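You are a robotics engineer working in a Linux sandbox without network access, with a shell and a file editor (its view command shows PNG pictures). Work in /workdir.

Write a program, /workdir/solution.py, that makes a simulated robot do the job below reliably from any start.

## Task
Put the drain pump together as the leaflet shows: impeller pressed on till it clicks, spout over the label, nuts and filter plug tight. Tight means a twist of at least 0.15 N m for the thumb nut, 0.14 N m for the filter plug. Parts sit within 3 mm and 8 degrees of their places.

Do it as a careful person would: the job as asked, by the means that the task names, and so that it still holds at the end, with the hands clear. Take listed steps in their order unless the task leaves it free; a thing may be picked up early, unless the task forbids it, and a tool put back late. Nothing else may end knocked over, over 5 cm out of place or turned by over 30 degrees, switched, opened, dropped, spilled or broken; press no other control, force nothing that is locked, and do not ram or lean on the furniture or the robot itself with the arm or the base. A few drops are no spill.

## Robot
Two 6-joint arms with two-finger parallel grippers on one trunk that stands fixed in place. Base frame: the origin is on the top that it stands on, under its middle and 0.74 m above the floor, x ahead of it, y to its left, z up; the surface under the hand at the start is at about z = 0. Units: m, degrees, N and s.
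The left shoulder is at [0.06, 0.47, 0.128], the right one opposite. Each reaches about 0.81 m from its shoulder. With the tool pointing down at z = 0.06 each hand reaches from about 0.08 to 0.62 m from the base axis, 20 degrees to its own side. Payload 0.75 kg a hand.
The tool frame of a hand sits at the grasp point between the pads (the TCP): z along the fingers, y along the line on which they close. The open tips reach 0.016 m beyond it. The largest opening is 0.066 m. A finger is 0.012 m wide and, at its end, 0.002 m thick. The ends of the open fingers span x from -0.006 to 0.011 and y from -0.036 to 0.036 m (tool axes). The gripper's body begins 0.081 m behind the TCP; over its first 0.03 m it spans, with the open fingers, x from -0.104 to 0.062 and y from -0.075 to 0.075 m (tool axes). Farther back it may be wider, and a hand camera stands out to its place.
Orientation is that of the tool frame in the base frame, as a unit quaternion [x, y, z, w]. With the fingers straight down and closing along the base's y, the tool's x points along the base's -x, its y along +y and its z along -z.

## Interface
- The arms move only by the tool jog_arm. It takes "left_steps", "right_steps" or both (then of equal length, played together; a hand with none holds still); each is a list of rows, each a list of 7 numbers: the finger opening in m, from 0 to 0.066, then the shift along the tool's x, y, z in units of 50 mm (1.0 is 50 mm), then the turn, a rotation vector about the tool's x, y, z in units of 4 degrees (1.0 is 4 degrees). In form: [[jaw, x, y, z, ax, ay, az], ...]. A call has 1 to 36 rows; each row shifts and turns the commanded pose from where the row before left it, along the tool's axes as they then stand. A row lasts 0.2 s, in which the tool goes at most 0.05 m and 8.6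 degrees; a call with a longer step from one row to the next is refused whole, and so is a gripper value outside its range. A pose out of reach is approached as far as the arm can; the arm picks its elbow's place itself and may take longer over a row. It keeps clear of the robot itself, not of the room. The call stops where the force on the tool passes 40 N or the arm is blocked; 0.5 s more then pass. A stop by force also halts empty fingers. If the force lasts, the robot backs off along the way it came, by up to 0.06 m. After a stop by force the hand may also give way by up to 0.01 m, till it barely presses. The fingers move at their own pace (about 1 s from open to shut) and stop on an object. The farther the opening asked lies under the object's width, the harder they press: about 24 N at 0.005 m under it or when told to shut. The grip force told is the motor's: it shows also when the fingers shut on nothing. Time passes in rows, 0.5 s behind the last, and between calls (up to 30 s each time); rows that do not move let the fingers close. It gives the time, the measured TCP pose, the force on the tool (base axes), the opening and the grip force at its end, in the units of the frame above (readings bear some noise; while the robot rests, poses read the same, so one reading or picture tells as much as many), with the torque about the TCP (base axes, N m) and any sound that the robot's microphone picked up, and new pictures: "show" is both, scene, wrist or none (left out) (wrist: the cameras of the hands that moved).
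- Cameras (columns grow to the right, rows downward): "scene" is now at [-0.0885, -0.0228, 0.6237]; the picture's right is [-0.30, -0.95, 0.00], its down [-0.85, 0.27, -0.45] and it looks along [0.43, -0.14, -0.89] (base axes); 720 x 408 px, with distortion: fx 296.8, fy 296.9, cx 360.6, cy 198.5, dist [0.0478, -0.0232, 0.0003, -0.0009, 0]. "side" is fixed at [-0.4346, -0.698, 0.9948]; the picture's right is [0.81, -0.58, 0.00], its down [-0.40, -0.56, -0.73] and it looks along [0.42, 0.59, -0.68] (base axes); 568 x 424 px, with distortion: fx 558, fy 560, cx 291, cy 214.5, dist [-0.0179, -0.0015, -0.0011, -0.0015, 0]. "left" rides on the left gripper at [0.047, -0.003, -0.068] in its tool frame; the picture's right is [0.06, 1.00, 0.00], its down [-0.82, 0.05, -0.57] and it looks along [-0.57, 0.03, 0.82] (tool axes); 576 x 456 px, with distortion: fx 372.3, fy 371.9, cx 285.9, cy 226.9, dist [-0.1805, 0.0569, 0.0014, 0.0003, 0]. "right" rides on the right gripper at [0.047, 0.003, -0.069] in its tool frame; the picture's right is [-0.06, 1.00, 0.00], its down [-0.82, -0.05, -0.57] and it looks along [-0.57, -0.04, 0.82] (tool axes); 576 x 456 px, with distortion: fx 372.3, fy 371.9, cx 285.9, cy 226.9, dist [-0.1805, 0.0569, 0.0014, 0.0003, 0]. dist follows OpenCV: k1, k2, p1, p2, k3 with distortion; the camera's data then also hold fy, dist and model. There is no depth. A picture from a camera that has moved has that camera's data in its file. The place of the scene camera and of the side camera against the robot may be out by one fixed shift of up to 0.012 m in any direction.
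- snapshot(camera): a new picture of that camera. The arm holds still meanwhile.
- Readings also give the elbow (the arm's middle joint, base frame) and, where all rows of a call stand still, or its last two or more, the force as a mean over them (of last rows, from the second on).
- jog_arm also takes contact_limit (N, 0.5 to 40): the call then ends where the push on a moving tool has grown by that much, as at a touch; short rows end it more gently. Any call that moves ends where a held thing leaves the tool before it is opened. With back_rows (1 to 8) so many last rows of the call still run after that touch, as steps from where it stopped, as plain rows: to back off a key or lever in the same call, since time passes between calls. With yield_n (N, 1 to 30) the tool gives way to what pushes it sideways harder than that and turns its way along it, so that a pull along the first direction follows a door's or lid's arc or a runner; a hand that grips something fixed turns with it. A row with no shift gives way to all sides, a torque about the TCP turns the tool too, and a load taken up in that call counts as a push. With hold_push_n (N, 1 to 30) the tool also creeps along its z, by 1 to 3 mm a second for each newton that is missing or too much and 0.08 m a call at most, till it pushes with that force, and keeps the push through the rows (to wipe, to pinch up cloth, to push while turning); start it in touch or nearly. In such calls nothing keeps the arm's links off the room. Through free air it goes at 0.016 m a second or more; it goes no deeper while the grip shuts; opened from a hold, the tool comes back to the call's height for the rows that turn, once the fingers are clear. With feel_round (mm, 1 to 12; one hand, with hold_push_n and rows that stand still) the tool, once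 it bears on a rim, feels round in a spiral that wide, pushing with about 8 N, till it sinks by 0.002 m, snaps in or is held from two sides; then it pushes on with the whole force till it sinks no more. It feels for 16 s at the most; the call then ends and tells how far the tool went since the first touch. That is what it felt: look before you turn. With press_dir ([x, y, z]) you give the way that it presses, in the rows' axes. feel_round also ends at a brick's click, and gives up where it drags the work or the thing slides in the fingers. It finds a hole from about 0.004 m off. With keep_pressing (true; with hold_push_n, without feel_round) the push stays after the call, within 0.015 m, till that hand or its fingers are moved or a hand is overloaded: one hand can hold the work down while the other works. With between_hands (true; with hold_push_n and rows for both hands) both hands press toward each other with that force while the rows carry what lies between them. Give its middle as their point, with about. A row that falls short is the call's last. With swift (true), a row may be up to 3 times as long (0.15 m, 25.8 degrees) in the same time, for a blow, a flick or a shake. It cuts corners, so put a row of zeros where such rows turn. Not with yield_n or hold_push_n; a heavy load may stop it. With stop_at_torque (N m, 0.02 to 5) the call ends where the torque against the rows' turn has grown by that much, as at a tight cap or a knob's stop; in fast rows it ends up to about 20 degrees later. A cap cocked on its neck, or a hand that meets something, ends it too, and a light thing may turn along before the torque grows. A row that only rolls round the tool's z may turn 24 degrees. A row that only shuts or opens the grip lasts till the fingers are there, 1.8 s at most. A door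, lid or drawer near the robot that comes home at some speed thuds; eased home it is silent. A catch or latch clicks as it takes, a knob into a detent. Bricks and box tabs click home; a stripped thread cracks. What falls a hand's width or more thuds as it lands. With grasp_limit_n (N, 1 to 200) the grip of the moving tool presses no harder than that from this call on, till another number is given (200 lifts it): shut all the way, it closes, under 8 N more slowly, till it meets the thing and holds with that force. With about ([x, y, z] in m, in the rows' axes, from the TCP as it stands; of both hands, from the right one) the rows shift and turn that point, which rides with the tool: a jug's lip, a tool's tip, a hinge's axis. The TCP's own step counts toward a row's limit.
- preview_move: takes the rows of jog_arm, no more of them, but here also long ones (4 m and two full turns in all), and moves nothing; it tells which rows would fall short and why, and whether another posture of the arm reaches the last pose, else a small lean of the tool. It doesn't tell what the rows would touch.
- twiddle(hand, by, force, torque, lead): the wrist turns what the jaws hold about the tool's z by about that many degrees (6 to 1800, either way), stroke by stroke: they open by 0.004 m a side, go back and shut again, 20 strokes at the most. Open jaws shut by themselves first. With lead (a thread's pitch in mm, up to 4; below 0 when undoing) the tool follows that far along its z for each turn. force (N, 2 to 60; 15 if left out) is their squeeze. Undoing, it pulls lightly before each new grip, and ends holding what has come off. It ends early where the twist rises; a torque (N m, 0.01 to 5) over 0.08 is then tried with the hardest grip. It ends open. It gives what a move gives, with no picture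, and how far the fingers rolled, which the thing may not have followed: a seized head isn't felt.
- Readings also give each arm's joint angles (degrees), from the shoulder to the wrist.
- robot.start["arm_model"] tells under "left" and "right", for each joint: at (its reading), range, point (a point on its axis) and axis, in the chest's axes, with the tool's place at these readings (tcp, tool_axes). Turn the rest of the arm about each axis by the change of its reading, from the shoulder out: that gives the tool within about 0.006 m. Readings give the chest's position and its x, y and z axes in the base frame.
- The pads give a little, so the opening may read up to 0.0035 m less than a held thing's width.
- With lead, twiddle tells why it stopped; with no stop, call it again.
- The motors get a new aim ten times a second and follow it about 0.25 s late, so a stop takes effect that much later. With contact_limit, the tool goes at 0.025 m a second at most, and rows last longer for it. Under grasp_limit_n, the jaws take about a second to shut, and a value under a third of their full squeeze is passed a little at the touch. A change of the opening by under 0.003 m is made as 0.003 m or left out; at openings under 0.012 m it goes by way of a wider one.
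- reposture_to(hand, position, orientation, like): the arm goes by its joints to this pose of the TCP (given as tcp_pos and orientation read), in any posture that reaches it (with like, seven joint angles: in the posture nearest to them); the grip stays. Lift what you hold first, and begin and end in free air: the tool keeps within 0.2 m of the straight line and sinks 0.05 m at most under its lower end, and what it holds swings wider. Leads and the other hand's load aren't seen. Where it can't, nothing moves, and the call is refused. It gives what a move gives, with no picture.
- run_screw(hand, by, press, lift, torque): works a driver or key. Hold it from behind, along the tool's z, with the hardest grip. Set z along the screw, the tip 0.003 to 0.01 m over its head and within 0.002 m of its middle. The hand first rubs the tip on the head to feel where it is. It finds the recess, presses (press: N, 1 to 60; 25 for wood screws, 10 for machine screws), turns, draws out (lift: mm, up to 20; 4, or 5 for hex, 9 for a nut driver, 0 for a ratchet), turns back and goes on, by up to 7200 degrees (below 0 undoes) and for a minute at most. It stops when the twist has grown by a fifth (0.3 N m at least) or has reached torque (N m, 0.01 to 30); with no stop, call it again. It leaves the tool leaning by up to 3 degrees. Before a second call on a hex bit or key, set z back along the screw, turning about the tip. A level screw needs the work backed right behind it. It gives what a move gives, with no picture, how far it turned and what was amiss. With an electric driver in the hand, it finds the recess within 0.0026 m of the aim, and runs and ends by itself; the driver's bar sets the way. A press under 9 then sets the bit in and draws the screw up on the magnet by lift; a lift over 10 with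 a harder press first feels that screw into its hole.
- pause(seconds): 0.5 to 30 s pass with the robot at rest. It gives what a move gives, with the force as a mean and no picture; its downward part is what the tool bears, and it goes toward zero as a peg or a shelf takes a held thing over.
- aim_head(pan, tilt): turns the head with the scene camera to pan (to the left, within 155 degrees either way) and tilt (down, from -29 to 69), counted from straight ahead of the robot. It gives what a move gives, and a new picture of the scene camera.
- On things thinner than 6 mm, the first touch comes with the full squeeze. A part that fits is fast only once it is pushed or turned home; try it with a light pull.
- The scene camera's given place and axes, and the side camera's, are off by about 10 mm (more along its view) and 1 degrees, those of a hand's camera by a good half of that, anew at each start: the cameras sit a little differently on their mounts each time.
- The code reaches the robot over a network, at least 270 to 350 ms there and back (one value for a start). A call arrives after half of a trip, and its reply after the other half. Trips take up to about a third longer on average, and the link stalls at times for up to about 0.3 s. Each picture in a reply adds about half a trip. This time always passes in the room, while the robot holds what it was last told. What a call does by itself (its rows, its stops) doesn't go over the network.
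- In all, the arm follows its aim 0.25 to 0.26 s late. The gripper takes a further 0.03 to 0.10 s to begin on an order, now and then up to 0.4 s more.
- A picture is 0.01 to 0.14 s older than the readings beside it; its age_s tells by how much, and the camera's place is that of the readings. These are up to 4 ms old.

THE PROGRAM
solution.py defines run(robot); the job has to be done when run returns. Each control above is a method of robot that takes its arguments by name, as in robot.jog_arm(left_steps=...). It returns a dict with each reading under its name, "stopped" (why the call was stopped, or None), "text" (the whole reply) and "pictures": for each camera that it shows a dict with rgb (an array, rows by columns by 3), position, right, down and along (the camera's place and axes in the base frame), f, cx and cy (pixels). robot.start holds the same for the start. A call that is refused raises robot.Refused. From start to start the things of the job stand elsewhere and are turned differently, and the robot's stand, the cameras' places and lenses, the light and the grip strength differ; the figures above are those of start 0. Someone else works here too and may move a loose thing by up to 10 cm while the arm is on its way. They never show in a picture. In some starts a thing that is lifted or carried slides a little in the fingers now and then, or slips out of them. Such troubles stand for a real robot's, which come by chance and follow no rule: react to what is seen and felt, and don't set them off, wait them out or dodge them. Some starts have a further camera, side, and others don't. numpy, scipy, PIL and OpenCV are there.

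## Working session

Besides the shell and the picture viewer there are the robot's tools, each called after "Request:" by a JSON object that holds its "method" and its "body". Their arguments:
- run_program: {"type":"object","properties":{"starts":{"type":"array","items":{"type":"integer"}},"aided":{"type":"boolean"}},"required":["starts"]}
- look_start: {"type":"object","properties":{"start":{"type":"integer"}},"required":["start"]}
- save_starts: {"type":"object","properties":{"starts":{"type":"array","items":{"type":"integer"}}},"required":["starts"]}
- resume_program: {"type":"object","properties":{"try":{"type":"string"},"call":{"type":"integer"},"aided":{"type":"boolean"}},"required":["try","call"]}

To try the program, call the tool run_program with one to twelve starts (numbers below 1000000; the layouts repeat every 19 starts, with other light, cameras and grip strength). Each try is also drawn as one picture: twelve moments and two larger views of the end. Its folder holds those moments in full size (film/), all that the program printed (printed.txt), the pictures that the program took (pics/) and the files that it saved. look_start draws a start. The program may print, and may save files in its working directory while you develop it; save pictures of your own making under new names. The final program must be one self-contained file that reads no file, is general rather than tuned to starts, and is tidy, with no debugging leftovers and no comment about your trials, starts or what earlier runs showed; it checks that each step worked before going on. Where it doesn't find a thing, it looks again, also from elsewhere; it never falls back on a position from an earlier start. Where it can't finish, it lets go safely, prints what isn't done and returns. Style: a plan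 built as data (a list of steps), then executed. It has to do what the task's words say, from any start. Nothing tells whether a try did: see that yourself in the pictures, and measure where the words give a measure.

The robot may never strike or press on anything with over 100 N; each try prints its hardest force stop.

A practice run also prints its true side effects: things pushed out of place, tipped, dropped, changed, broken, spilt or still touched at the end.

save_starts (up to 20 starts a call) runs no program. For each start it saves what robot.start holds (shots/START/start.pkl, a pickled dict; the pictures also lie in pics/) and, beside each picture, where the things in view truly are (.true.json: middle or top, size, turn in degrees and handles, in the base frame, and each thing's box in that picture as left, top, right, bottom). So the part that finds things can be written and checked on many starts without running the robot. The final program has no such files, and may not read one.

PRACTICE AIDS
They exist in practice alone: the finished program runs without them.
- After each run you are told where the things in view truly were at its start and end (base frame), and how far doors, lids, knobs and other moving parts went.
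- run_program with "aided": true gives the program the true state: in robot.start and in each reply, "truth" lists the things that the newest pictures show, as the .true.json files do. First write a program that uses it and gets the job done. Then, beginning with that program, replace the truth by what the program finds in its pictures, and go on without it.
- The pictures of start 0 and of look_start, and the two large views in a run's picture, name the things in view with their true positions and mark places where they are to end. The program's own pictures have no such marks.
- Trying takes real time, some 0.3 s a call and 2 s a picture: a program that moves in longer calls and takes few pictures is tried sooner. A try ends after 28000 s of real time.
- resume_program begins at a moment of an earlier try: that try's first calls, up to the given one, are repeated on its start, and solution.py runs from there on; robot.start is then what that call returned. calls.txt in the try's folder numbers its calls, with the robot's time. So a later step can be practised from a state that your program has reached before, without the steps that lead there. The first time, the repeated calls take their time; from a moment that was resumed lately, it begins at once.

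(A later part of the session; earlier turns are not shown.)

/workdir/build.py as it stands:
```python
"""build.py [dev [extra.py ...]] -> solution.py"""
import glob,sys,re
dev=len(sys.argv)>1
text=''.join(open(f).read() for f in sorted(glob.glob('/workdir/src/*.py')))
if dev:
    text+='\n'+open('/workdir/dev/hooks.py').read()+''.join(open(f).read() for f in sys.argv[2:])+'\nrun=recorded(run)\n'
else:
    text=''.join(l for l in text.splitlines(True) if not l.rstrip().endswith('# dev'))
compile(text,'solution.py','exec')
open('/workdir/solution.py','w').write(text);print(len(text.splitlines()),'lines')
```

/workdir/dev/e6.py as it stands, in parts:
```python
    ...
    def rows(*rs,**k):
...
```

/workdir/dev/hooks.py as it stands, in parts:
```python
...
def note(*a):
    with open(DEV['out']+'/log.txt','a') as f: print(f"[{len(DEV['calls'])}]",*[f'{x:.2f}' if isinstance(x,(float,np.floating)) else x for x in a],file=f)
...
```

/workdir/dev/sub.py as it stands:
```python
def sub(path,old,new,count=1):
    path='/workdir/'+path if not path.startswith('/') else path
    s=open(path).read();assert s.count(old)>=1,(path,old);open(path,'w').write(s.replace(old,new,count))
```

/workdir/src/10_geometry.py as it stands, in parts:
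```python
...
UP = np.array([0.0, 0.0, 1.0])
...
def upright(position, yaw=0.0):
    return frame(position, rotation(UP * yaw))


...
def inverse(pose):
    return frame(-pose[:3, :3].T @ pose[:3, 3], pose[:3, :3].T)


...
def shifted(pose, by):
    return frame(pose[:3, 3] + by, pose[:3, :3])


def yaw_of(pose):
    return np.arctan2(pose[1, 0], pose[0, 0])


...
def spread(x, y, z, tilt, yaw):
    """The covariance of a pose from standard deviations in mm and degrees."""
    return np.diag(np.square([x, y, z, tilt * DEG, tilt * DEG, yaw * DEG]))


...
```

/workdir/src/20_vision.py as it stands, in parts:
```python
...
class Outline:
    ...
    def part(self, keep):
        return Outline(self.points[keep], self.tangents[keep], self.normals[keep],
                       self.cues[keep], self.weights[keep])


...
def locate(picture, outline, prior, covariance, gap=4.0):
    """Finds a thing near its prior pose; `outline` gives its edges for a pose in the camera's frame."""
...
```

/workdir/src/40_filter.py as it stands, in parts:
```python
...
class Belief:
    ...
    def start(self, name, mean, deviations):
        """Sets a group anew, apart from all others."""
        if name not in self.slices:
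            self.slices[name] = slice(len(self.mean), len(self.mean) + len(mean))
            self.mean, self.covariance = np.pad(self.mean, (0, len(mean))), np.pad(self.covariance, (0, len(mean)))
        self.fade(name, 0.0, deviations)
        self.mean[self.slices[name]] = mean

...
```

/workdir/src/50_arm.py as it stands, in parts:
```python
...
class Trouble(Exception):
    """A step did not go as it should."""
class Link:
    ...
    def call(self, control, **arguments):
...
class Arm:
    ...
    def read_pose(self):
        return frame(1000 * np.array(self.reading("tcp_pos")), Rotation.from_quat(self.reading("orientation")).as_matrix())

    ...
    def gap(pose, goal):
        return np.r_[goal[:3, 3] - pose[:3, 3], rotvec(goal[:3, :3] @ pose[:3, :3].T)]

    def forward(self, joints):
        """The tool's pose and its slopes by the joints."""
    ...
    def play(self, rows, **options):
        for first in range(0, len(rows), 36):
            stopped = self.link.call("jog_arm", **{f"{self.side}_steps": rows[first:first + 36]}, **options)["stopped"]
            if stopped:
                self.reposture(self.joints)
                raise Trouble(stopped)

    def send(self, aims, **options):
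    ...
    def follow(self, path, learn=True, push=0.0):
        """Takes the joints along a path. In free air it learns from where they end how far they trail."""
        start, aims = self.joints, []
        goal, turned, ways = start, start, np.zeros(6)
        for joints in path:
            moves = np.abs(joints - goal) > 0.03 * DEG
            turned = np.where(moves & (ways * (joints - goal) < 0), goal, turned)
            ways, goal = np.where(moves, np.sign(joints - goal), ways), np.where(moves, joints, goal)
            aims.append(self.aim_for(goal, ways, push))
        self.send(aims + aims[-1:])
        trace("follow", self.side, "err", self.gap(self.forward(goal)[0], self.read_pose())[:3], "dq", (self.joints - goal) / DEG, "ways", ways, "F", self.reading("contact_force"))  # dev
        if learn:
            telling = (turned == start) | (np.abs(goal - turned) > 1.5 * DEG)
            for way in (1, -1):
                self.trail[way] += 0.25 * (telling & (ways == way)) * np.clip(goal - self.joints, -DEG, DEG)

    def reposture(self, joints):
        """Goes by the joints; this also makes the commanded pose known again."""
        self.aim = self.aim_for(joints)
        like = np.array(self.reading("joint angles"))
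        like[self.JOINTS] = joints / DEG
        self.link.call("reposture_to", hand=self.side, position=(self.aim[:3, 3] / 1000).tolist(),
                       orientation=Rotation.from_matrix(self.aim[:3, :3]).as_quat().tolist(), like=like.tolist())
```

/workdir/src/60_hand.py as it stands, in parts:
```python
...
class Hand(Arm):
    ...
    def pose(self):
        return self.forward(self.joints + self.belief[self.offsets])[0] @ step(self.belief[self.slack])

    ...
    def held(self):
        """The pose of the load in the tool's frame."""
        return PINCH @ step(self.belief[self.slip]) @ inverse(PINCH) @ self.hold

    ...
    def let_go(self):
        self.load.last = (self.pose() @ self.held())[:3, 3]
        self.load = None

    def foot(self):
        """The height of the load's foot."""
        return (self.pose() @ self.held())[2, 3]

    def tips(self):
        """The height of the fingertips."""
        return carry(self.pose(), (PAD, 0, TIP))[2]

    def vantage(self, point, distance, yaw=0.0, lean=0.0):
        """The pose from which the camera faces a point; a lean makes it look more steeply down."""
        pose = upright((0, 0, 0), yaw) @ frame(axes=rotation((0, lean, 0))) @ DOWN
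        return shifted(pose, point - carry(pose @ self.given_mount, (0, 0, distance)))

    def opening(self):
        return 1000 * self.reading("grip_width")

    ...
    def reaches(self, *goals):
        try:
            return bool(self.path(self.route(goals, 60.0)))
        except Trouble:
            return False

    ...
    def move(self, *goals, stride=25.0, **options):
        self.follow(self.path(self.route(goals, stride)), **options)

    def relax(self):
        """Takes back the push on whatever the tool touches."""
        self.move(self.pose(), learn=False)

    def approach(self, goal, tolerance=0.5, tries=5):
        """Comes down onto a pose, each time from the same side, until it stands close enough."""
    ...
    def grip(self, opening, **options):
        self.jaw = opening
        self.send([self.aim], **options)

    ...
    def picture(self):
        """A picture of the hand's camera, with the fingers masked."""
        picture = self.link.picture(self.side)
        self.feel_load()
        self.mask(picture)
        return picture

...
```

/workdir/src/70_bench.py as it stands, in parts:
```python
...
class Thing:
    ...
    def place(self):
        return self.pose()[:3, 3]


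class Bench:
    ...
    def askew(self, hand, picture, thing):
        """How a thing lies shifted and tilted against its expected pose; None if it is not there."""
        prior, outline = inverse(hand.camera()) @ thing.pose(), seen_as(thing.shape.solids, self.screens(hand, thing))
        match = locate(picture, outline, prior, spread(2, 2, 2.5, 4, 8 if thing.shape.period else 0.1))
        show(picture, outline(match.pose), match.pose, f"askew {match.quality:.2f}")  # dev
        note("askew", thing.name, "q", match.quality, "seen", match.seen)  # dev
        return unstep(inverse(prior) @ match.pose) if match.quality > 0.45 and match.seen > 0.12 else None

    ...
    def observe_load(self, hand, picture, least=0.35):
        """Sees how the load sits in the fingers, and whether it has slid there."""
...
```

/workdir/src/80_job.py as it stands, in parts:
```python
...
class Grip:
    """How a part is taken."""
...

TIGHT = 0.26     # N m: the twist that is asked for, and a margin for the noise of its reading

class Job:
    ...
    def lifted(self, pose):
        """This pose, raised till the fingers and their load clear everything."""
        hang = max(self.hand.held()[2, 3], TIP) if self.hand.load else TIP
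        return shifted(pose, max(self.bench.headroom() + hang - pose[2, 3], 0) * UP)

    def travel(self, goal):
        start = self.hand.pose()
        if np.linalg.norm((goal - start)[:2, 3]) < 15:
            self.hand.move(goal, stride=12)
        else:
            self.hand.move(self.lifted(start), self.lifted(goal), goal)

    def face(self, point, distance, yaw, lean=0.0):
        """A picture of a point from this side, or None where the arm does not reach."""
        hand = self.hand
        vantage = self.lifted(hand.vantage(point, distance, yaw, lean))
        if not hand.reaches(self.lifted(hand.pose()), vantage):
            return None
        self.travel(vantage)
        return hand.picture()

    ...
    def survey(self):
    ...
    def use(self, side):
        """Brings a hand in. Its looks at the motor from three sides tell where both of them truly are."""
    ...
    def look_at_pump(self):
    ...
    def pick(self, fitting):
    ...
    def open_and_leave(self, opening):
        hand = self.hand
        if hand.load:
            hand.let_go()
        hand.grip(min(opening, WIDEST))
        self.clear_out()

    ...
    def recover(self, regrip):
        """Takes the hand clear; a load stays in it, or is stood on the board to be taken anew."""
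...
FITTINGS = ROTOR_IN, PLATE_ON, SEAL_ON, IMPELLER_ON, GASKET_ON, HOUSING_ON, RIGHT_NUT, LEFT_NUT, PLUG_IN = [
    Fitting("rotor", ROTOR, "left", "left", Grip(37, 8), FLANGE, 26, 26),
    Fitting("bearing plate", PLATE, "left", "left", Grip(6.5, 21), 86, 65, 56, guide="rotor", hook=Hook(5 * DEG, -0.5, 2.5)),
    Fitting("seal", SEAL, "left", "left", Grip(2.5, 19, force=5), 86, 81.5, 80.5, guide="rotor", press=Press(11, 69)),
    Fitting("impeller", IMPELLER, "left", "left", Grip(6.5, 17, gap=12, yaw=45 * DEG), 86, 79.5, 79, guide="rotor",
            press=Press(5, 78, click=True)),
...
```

```bash
cd /workdir && for p in rotor "bearing plate" seal impeller gasket housing; do echo "== $p"; for r in runs/038_*; do grep -E "askew $p" $r/log.txt | awk '{printf "%s ", $(NF-2)}'; printf "| "; done; echo; done; grep -h "placed gasket\|placed bearing" runs/038_*/log.txt | cut -c1-130
```

```text
== rotor
0.76 | 0.84 | 0.81 | 0.78 | 0.78 | 0.73 | 0.79 | 0.87 | 0.76 0.78 0.57 0.74 0.51 | 0.86 | 0.79 | 0.85 | 
== bearing plate
0.70 | 0.73 | 0.83 | 0.88 | 0.87 0.82 0.86 0.84 0.91 | 0.85 | 0.83 | 0.71 | 0.83 | 0.86 | 0.82 | 0.80 | 
== seal
0.89 | 0.83 | 0.82 | 0.85 | 0.84 | 0.83 | 0.85 | 0.79 | 0.82 | 0.85 | 0.85 | 0.86 | 
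== impeller
0.53 | 0.59 | 0.58 | 0.61 | 0.62 | 0.54 | 0.56 | 0.53 | 0.59 | 0.64 | 0.57 | 0.57 | 
== gasket
0.66 | 0.69 | 0.76 | 0.84 | 0.80 | 0.79 0.77 0.80 0.74 0.79 0.73 0.72 0.76 0.78 0.75 0.75 0.75 | 0.71 | 0.67 | 0.77 | 0.78 | 0.79 | 0.70 | 
== housing
0.60 | 0.59 | 0.62 | 0.56 | 0.60 | 0.64 | 0.70 | 0.55 | 0.64 | 0.58 | 0.57 | 0.61 | 
[120] placed bearing plate [-0.47  0.18  0.2  -0.07 -1.09  0.  ] TRUE rel [-1.  0.] z [56. 69.] yaw -101.0 tilt 0
[293] placed gasket [-0.99 -0.97  0.87 -1.93 -0.14 -0.  ] TRUE rel [0. 1.] z [56. 62.] yaw 169.0 tilt 0
[130] placed bearing plate [-0.99  0.09  0.51  0.1  -0.67  0.  ] TRUE rel [0. 0.] z [56. 69.] yaw -95.0 tilt 0
[342] placed gasket [-1.18 -0.61  0.7  -2.02 -0.14 -0.  ] TRUE rel [0. 1.] z [56. 62.] yaw 177.0 tilt 0
[122] placed bearing plate [-0.45 -0.48 -0.03  0.47 -1.03  0.  ] TRUE rel [ 0. -1.] z [56. 69.] yaw -70.0 tilt 0
[339] placed gasket [-0.87  0.06  0.48 -1.44 -0.26  0.  ] TRUE rel [1. 1.] z [56. 62.] yaw -162.0 tilt 0
[122] placed bearing plate [-0.91 -0.06  0.35 -0.26 -0.97  0.  ] TRUE rel [-1.  0.] z [56. 69.] yaw -73.0 tilt 0
[315] placed gasket [-0.93 -0.06  0.08 -0.39  0.01 -0.  ] TRUE rel [0. 1.] z [56. 62.] yaw -159.0 tilt 0
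[120] placed bearing plate [-0.86 -0.41  2.34 -3.46  4.74 -0.  ] TRUE rel [0. 0.] z [55. 75.] yaw -83.0 tilt 7
[123] placed bearing plate [-1.26 -0.2   3.11 -3.88  4.74  0.  ] TRUE rel [0. 0.] z [55. 75.] yaw -83.0 tilt 7
[129] placed bearing plate [-1.01 -0.39  2.69 -3.56  4.8  -0.  ] TRUE rel [0. 0.] z [55. 75.] yaw -83.0 tilt 7
[132] placed bearing plate [-1.13 -0.21  2.99 -3.86  4.81  0.  ] TRUE rel [0. 0.] z [55. 75.] yaw -83.0 tilt 7
[183] placed bearing plate [-0.82 -0.2   0.35  0.47 -0.66  0.  ] TRUE rel [0. 0.] z [56. 69.] yaw -75.0 tilt 0
[371] placed gasket [-1.01  0.4  -0.47  0.02  0.03  0.  ] TRUE rel [1. 1.] z [56. 62.] yaw -172.0 tilt 0
[125] placed bearing plate [-0.35  0.11  0.48 -0.06 -1.15  0.  ] TRUE rel [0. 0.] z [56. 69.] yaw -80.0 tilt 0
[330] placed gasket [-0.83  1.35  2.56 -3.57 -3.02  0.  ] TRUE rel [2. 2.] z [55. 69.] yaw -167.0 tilt 5
[333] placed gasket [-0.94  1.42  2.34 -3.36 -3.21  0.  ] TRUE rel [2. 2.] z [55. 69.] yaw -167.0 tilt 5
[339] placed gasket [ 1.36  0.63  2.58 -2.65  3.74  0.  ] TRUE rel [2. 2.] z [55. 69.] yaw -167.0 tilt 5
[342] placed gasket [ 1.44  0.86  2.48 -2.92  3.66  0.  ] TRUE rel [2. 2.] z [55. 69.] yaw -167.0 tilt 5
[372] placed gasket [ 1.42  0.63  2.51 -2.21  3.89  0.  ] TRUE rel [1. 1.] z [55. 69.] yaw -167.0 tilt 5
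[375] placed gasket [ 1.44  0.79  2.42 -2.89  3.76 -0.  ] TRUE rel [1. 1.] z [55. 69.] yaw -167.0 tilt 5
[397] placed gasket [ 1.38  0.49  2.55 -2.18  4.02 -0.  ] TRUE rel [1. 1.] z [55. 69.] yaw -167.0 tilt 5
[400] placed gasket [ 1.39  0.74  2.49 -2.8   3.58  0.  ] TRUE rel [1. 1.] z [55. 69.] yaw -167.0 tilt 5
[418] placed gasket [ 0.53  0.3   2.1  -2.15  3.38  0.  ] TRUE rel [1. 1.] z [55. 67.] yaw -167.0 tilt 4
[421] placed gasket [ 0.59  0.4   2.01 -2.36  2.92 -0.  ] TRUE rel [1. 1.] z [55. 67.] yaw -167.0 tilt 4
[443] placed gasket [ 0.48  0.14  2.14 -1.91  3.29  0.  ] TRUE rel [1. 1.] z [55. 67.] yaw -167.0 tilt 4
[446] placed gasket [ 0.67  0.35  1.83 -2.41  2.92 -0.  ] TRUE rel [1. 1.] z [55. 67.] yaw -167.0 tilt 4
[132] placed bearing plate [-0.22  0.16  0.21 -0.53 -0.84 -0.  ] TRUE rel [0. 0.] z [56. 69.] yaw -106.0 tilt 0
[312] placed gasket [-0.94 -0.98  0.   -0.26  0.19 -0.  ] TRUE rel [0. 1.] z [56. 62.] yaw 165.0 tilt 0
[118] placed bearing plate [-0.95 -0.11  0.76  0.25 -0.56 -0.  ] TRUE rel [0. 0.] z [56. 69.] yaw -94.0 tilt 0
[310] placed gasket [-0.76 -0.17  0.31 -1.5  -0.08 -0.  ] TRUE rel [1. 0.] z [56. 62.] yaw 176.0 tilt 0
[206] placed bearing plate [-0.58 -0.71  0.59  0.43 -1.39 -0.  ] TRUE rel [ 0. -1.] z [56. 69.] yaw -73.0 tilt 0
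[467] placed gasket [-0.69 -0.72  0.29 -0.46  0.04 -0.  ] TRUE rel [-1.  1.] z [56. 62.] yaw -171.0 tilt 0
[122] placed bearing plate [-0.64 -0.54  0.23  0.26 -0.62 -0.  ] TRUE rel [-1. -1.] z [56. 69.] yaw -77.0 tilt 0
[321] placed gasket [-0.55  0.22 -0.31 -0.47 -0.71 -0.  ] TRUE rel [0. 0.] z [56. 62.] yaw -179.0 tilt 0
[134] placed bearing plate [-0.41  0.39  0.23 -0.51 -0.69  0.  ] TRUE rel [0. 0.] z [56. 69.] yaw -89.0 tilt 0
[315] placed gasket [-0.49  0.62  0.04 -0.48  0.39  0.  ] TRUE rel [1. 1.] z [56. 62.] yaw -179.0 tilt 0
[139] placed bearing plate [ 0.23  0.1  -0.03 -0.24 -0.48  0.  ] TRUE rel [0. 1.] z [56. 69.] yaw -101.0 tilt 0
[355] placed gasket [-1.18 -0.31 -0.69  0.26 -0.67  0.  ] TRUE rel [-1.  2.] z [56. 62.] yaw 168.0 tilt 0
```

```bash
cd /workdir && grep -n -E "^\[(47[6-9]|48[0-9]|49[0-9]|50[0-9]|51[0-9]|52[0-9]|53[0-9]|54[0-9])\]" runs/038_start25/log.txt | grep -v -E "seen 0.00|search|held|slip " | cut -c1-150 | tail -32; grep -E "^\[(48[0-9]|49[0-9]|50[0-9]|51[0-2])\]" runs/038_start25/trace.txt | cut -c1-170 | head -24
```

```text
440:[476] see motor q 0.74 seen 0.75 d [-0.5   0.08  1.07  0.11  0.12  0.05] 
441:[476] see right nut q 0.81 seen 1.00 d [ 0.05 -0.06  3.03 -0.22  0.39  0.03] 
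447:[479] see motor q 0.74 seen 1.00 d [ 1.23 -0.52 -1.27 -0.05  0.16 -0.05] 
448:[479] see right nut q 0.36 seen 1.00 d [-0.15 -0.31 -0.4   0.45 -0.18 -0.04] MISSED
449:[479] see right nut q 0.36 seen 1.00 d [-0.45 -0.4  -0.27  0.21  0.05 -0.01] MISSED
450:[479] see right nut q 0.35 seen 1.00 d [-0.57 -0.39 -0.16  0.22  0.06 -0.01] MISSED
454:[482] see right board q 0.97 seen 0.76 d [-0.28  0.8   0.16  0.03  0.1   0.06] 
455:[482] see motor q 0.65 seen 0.41 d [-0.62  0.16 -0.28  0.01  0.01 -0.11] 
457:[482] see right nut q 0.86 seen 1.00 d [-0.01  0.13  0.49 -0.22  0.04 -0.03] 
459:[482] see left nut q 0.83 seen 1.00 d [ 0.69  0.65 -1.11 -0.15  0.49  0.03] 
461:[482] see filter plug q 0.78 seen 1.00 d [ 0.   -0.03 -0.97  0.11 -0.08 -0.01] 
462:[482] pick left nut [246.42   0.06  -0.01] yaw -3.31 
464:[485] see left nut q 0.69 seen 1.00 d [ 0.56  1.03  1.1  -0.16 -0.26 -0.01] 
466:[488] see left nut q 0.63 seen 1.00 d [-0.05  0.08  0.11 -0.06 -0.1  -0.02] 
467:[498] approach 5 [ 7.99 -0.9   4.27]
469:[500] see left nut q 0.62 seen 1.00 d [ 0.09  0.01  0.68  0.05 -0.01  0.  ] 
470:[510] approach 5 [20.95 -9.83 -2.62]
471:[512] grip 0.00 25.30 [26.04  9.1  17.87]
472:[512] TROUBLE pass the left nut to the left hand the fingers have not closed on the left nut
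473:[518] see motor q 0.53 seen 0.69 d [-0.35  0.32 -0.05 -0.05  0.    0.13] 
477:[518] see left nut q 0.76 seen 1.00 d [ 0.62  2.6   1.5  -0.82  0.39  0.18] 
483:[518] pick left nut [247.23   2.08   0.07] yaw -3.27 
484:[521] see motor q 0.98 seen 0.02 d [ 0.08  0.07 -0.02  0.01 -0.    0.01] MISSED
485:[521] see left nut q 0.65 seen 1.00 d [ 0.06  1.48  0.13 -0.09 -0.01 -0.02] 
487:[524] see left nut q 0.65 seen 1.00 d [ 0.22  0.26  0.09 -0.03  0.09 -0.03] 
488:[534] approach 5 [ 9.93 -4.48  0.15]
490:[536] see left nut q 0.60 seen 1.00 d [ 0.36  0.36  0.1  -0.13 -0.13 -0.  ] 
491:[546] approach 5 [ 2.32 -1.04 -0.14]
492:[548] grip 23.80 32.30 [ 6.84  1.59 21.9 ]
[480] follow right err [32.24 -1.86  4.61] dq [-4.94  0.54 -1.6  -0.73  1.35 -4.64] ways [-1. -1.  1. -1. -1. -1.] F [1.5, 5.3, 1.1]
[483] follow right err [30.98 -1.66  2.47] dq [-3.29  2.33 -4.58  0.1   2.27 -3.41] ways [-1.  1.  1. -1. -1. -1.] F [0.1, 0.9, 1.4]
[486] follow right err [29.91 -2.07  3.26] dq [-3.2   1.39 -3.17  0.09  1.11 -3.22] ways [ 1.  1.  1. -1. -1.  1.] F [1.6, 1.3, 2.6]
[489] follow right err [28.39 -0.75  6.27] dq [-3.03  0.85 -2.81  0.2   0.73 -3.08] ways [ 1. -1.  1. -1. -1.  1.] F [1.9, 6.1, -0.6]
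[490] follow right err [27.23  1.08 10.31] dq [-2.8   0.42 -2.85  0.1   0.68 -2.93] ways [ 1. -1.  1. -1. -1.  1.] F [2.6, 5.4, 0.1]
[491] follow right err [22.82 -5.33  3.78] dq [-2.58  0.89 -2.38  0.01  1.98 -2.69] ways [ 1. -1.  1. -1.  1.  1.] F [3.5, 6.3, -1.9]
[492] follow right err [21.6   0.62  6.81] dq [-2.24  0.43 -2.18  0.07  0.48 -2.53] ways [ 1. -1.  1.  0. -1.  1.] F [2.4, 6.1, -0.3]
[493] follow right err [18.64 -4.99  3.2 ] dq [-2.19  0.72 -1.97  0.17  1.82 -2.58] ways [ 1. -1.  1. -1.  1.  1.] F [2.8, 6.8, -0.5]
[494] follow right err [18.68 -1.01  6.58] dq [-2.04  0.25 -1.8   0.17  0.75 -2.38] ways [ 1. -1.  1. -1. -1.  1.] F [2.9, 6.7, -1.0]
[495] follow right err [14.02 -5.55  3.22] dq [-1.73  0.31 -1.22  0.14  1.61 -2.25] ways [ 1. -1.  1. -1.  1.  1.] F [3.1, 6.3, -1.2]
[496] follow right err [13.09 -2.9  -5.76] dq [-1.4   1.25 -1.11 -0.23  0.36 -1.45] ways [ 1.  1.  1. -1. -1.  1.] F [1.3, 2.2, 1.4]
[497] follow right err [ 8.06 -5.73 -0.27] dq [-1.13  0.45 -0.75  0.19  1.54 -1.31] ways [ 1. -1.  1.  1.  1.  1.] F [1.2, 3.8, -1.5]
[498] follow right err [ 8.01 -0.96  4.29] dq [-0.85 -0.   -0.87 -0.05  0.69 -1.15] ways [ 1.  0.  1. -1. -1.  1.] F [1.0, 2.6, 0.8]
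[501] follow right err [ 5.42 -0.39  0.07] dq [-0.57  0.2  -0.38 -0.05 -0.   -0.84] ways [ 1. -1.  1.  1. -1.  1.] F [2.8, 4.1, -1.6]
[502] follow right err [ 2.92 -1.53 -3.91] dq [-0.4   0.43  0.    0.1  -0.15 -0.51] ways [ 1.  1.  1.  1. -1.  1.] F [0.3, 1.6, 2.2]
[503] follow right err [ 8.12 15.19 17.8 ] dq [-0.33  0.56 -4.59  0.25  1.58 -0.57] ways [ 1. -1. -1. -1.  1.  1.] F [-0.5, -0.3, -2.4]
[504] follow right err [3.12 0.42 2.81] dq [-0.34 -0.1  -0.39  0.1   0.2  -0.14] ways [ 1. -1.  1. -1. -1.  1.] F [1.9, 6.6, -0.3]
[505] follow right err [4.91 4.3  8.3 ] dq [-0.37 -0.12 -1.47  0.07  0.62 -0.34] ways [ 1. -1.  0. -1.  1.  1.] F [-0.2, 0.0, -2.7]
[506] follow right err [ 1.74 -0.98 -3.4 ] dq [-0.12  0.4  -0.02 -0.28 -0.1  -0.01] ways [ 1.  1.  1. -1. -1.  1.] F [0.8, 0.7, 1.0]
[507] follow right err [ 5.62 17.09 18.7 ] dq [-0.07  0.22 -4.14  0.4   0.85 -0.14] ways [ 1. -1. -1.  1.  1.  1.] F [-0.4, 0.0, -3.2]
[508] follow right err [24.81 -8.85 -1.86] dq [-2.94  0.61 -0.74 -0.04  0.31 -3.56] ways [-1.  1.  1. -1. -1. -1.] F [-1.4, 0.4, 1.8]
[509] follow right err [ 0.23 -1.93  0.6 ] dq [-0.09  0.05 -0.2   0.01  0.77 -0.23] ways [ 1. -1.  1.  1.  1.  1.] F [2.5, 6.7, -0.6]
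[510] follow right err [21.12 -9.83 -2.61] dq [-2.52  0.45 -0.27 -0.24  0.39 -1.31] ways [-1.  1.  1.  0. -1.  0.] F [-0.1, 1.3, 1.4]
```

```bash
cd /workdir && grep -E "^\[(45[0-9]|46[0-9]|47[0-9])\]" runs/038_start25/trace.txt | cut -c1-150; python3 - <<'E'
import pickle
s,c=pickle.load(open('/workdir/runs/038_start25/rec.pkl','rb'))
for i in (455,456,457,458,459,460,461,464,467,470,473,476,479):
    n,k,r=c[i]
    if n!='snapshot': print(i,n,len(k.get('right_steps',[])),r['right_tcp_pos'],r['right_joint angles'],[l[:230] for l in r['text'].splitlines() if ':' not in l[:22] or l.startswith(('row','stop','note'))])
E
```

```text
[454] follow right err [0.05 0.48 0.13] dq [ 0.04  0.18 -0.24 -0.04  0.26  0.15] ways [ 0. -1. -1.  0.  1.  1.] F [-0.2, -0.8, -3.8]
[459] follow right err [ 0.39 -0.11 -0.02] dq [-0.01  0.   -0.   -0.1  -0.01  0.01] ways [0. 0. 0. 0. 0. 0.] F [0.9, 3.0, 0.4]
[461] follow right err [-0.38 -0.54 -2.11] dq [ 0.06 -0.21  0.77 -0.1  -0.59  0.  ] ways [ 0.  1. -1.  0.  1.  0.] F [-1.0, -4.2, -0.8]
[462] follow right err [-0.24 -1.33 -1.25] dq [ 0.04 -0.08  0.43 -0.15 -0.04  0.31] ways [ 1. -1.  1. -1.  1. -1.] F [3.2, 7.1, 0.8]
[465] follow right err [0.39 0.63 0.54] dq [ 0.16  0.08 -0.24 -0.32  0.1   0.12] ways [ 1. -1.  1.  1. -1.  1.] F [1.7, 4.6, 1.4]
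[468] follow right err [ 0.5  -0.58 -0.31] dq [-0.07 -0.2   0.23 -0.09 -0.22  0.14] ways [ 1. -1.  1. -1.  1. -1.] F [1.1, 4.2, -0.1]
[471] follow right err [-0.53 -0.91 -1.2 ] dq [ 0.04 -0.26  0.69  0.05 -0.33  0.11] ways [ 1.  1. -1.  1.  1. -1.] F [-1.2, -8.3, -4.7]
[474] follow right err [-0.67  0.28 -0.41] dq [ 0.11 -0.15  0.33 -0.06 -0.3  -0.04] ways [-1.  1. -1.  1. -1.  1.] F [-2.8, -8.5, -2.7]
[477] follow right err [32.42  2.11 -3.45] dq [-3.68  0.13  0.47 -0.53  0.31 -3.87] ways [ 1.  1. -1.  1. -1.  1.] F [0.4, 2.3, 0.5]
456 jog_arm 22 [0.2524, 0.0008, 0.0367] [69.7, 36.2, 0.0, 73.1, -5.2, 70.7, 65.8] ["right joints allow a turn about the tool's z of: [110.0, -240.0]", 'stopped in row 21 (right hand): the held thing left the tool; the commanded pose is now the measured one']
457 reposture_to 0 [0.2524, 0.0004, 0.0365] [69.7, 36.2, 0.0, 73.1, -5.3, 70.8, 65.7] []
458 jog_arm 2 [0.2528, 0.0003, 0.0365] [69.7, 36.2, 0.0, 73.1, -5.4, 70.8, 65.7] ["right joints allow a turn about the tool's z of: [110.0, -240.0]"]
459 jog_arm 1 [0.2526, -0.0001, 0.0366] [69.7, 36.2, 0.0, 73.1, -5.3, 71.0, 65.8] ["right joints allow a turn about the tool's z of: [110.0, -240.0]"]
460 jog_arm 17 [0.2532, -0.0008, 0.1603] [69.8, 31.7, 0.0, 57.0, -5.4, 91.6, 65.8] ["right joints allow a turn about the tool's z of: [110.0, -240.0]"]
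461 jog_arm 14 [0.2137, -0.0531, 0.1713] [71.1, 28.8, 0.0, 61.0, -3.1, 105.5, 7.7] ["right joints allow a turn about the tool's z of: [160.0, -180.0]"]
464 jog_arm 13 [0.0919, -0.1724, 0.1826] [77.9, -8.3, 0.0, 108.6, 9.0, 83.6, 71.6] ["right joints allow a turn about the tool's z of: [100.0, -240.0]"]
467 jog_arm 12 [0.1118, -0.2235, 0.1842] [77.3, -10.5, 0.0, 111.2, 1.0, 92.9, 23.0] ["right joints allow a turn about the tool's z of: [150.0, -190.0]"]
470 jog_arm 12 [0.103, -0.0244, 0.2254] [84.1, 30.3, 0.0, 47.8, 1.0, 116.0, 22.2] ["right joints allow a turn about the tool's z of: [150.0, -190.0]"]
473 jog_arm 9 [0.2118, 0.0012, 0.1695] [70.5, 39.9, 0.0, 41.5, 4.4, 110.1, 38.6] ["right joints allow a turn about the tool's z of: [130.0, -210.0]"]
476 jog_arm 13 [0.0056, 0.0032, 0.166] [93.3, 29.8, 0.0, 59.6, 7.9, 97.8, 59.9] ["right hand out of reach, approached as far as the arm can: row 10 (row 10: the arm would meet the robot's body; short by 0.01 m and 0.0 degrees)", "right joints allow a turn about the tool's z of: [0.0, 0.0]"]
479 jog_arm 10 [0.1209, -0.132, 0.1867] [76.7, 4.1, 0.0, 93.6, 5.4, 92.5, 42.0] ["right joints allow a turn about the tool's z of: [130.0, -210.0]"]
```

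```bash
cd /workdir && python3 - <<'E'
exec(open('/workdir/dev/sub.py').read())
J='/workdir/src/80_job.py';H='/workdir/src/60_hand.py';A='/workdir/src/50_arm.py';B='/workdir/src/70_bench.py'
sub(A,'''            stopped = self.link.call("jog_arm", **{f"{self.side}_steps": rows[first:first + 36]}, **options)["stopped"]
            if stopped:
                self.reposture(self.joints)
                raise Trouble(stopped)
''','''            reply = self.link.call("jog_arm", **{f"{self.side}_steps": rows[first:first + 36]}, **options)
            if reply["stopped"] or "out of reach" in reply["text"]:
                self.reposture(self.joints)
                raise Trouble(reply["stopped"] or f"the {self.side} arm has fallen short of a pose")
''')
sub(A,'''        if learn:
            telling =''','''        if np.linalg.norm(self.gap(self.forward(goal)[0], self.read_pose())[:3]) > 20:
            self.reposture(self.joints)
            raise Trouble(f"the {self.side} arm has not got to its goal")
        if learn:
            telling =''')
sub(J,'''        vantage = self.lifted(hand.vantage(point, distance, yaw, lean))
        if not hand.reaches(self.lifted(hand.pose()), vantage):
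            return None
''','''        vantage = self.lifted(hand.vantage(point, distance, yaw, lean))
        if vantage[0, 3] < TRUNK or not hand.reaches(self.lifted(hand.pose()), vantage):
            return None
''')
sub(J,'''TIGHT = 0.26 ''','''TRUNK = 35.0     # the tool stays this far ahead of the robot's middle
TIGHT = 0.26 ''')
sub(B,'''        match = locate(picture, outline, prior, spread(2, 2, 2.5, 4, 8 if thing.shape.period else 0.1))
''','''        play = thing.shape.radius / 10
        match = locate(picture, outline, prior, spread(min(play, 2), min(play, 2), 2.5, min(2 * play, 4), 8 if thing.shape.period else 0.1))
''')
E
cat > dev/e12.py <<'E'
def tr(job,name):
    key={'seal':'shaft seal','gasket':'gasket ring','housing':'pump housing'}.get(name,name.replace('left ','thumb ').replace('right ','thumb '))
    return [t for t in job.link.reply.get('truth',[]) if t['name']==key]
def nearest(job,name,p):
    T=tr(job,name)
    return min(T,key=lambda t:np.linalg.norm(1000*np.array(t['centre'])[:2]-p[:2])) if T else None
def rel(job,f):
    h=job.hand;t=nearest(job,f.name,h.pose()[:3,3])
    return (round(h.tips()-1000*t['foot_top_z'][0],1),t['tilt']) if t else None
def exp(robot):
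    job=Job(robot,FITTINGS);job.survey();rng=np.random.default_rng(int(robot.start['left_tcp_pos'][0]*1e4))
    LEFT_NUT.grip=Grip(2.5,24)
    dead=set()
    def cycle(f,drop):
        h=job.use(f.board);part=job.parts[f.name]
        job.pick(f);home=part.last.copy();start=h.pose();a=rel(job,f)
        goal=job.lifted(shifted(start,(job.motor.place()-home)*(1,1,0)))
        if drop:
            u=rng.uniform(0.0,0.85);mid=job.lifted(shifted(start,u*(job.motor.place()-home)*(1,1,0)))
            near=job.lifted(shifted(start,max(u-.1,0)*(job.motor.place()-home)*(1,1,0)))
            job.travel(near);foot=h.foot();h.let_go();h.jaw=min(f.grip.width+25,66);h.move(mid,learn=False)
            job.link.call('pause',seconds=2);h.picture();job.link.call('snapshot',camera='scene')
            t=nearest(job,f.name,mid[:3,3])
            note('DROP',f.name,'u',u,'foot',foot,'from',mid[:2,3],t and (1000*np.array(t['centre']),t['tilt'],t['foot_top_z']));return
        job.travel(goal);job.look_at_pump();b=rel(job,f)
        job.travel(shifted(start,15*UP));job.bench.observe_load(h,h.picture());c=rel(job,f)
        note('CARRY',f.name,a,b,c)
        back=inverse(h.held());yaw=yaw_of(h.pose()@h.held())
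        h.approach(upright(home+3*UP,yaw)@back,0.8);h.move(upright(home-0.5*UP,yaw)@back,stride=1.5,learn=False);h.relax();job.open_and_leave(h.opening()+10)
    seq=[(f,False) for f in [LEFT_NUT,LEFT_NUT,HOUSING_ON]*4+[PLATE_ON,IMPELLER_ON,SEAL_ON]*2]+[(f,True) for f in FITTINGS]
    for f,drop in seq:
        if f.name in dead: continue
        try: cycle(f,drop)
        except Trouble as e:
            job.link.call('snapshot',camera='scene');t=nearest(job,f.name,job.hand.pose()[:3,3])
            note('EVENT',f.name,str(e)[:60],job.hand.pose()[:3,3],t and (1000*np.array(t['centre']),t['tilt']))
            if t and t['tilt']>10: dead.add(f.name)
            try: job.recover(True)
            except Trouble as e: note('EVENT2',e)
run=exp
E
python3 build.py dev dev/e12.py
```

```text
1838 lines
```

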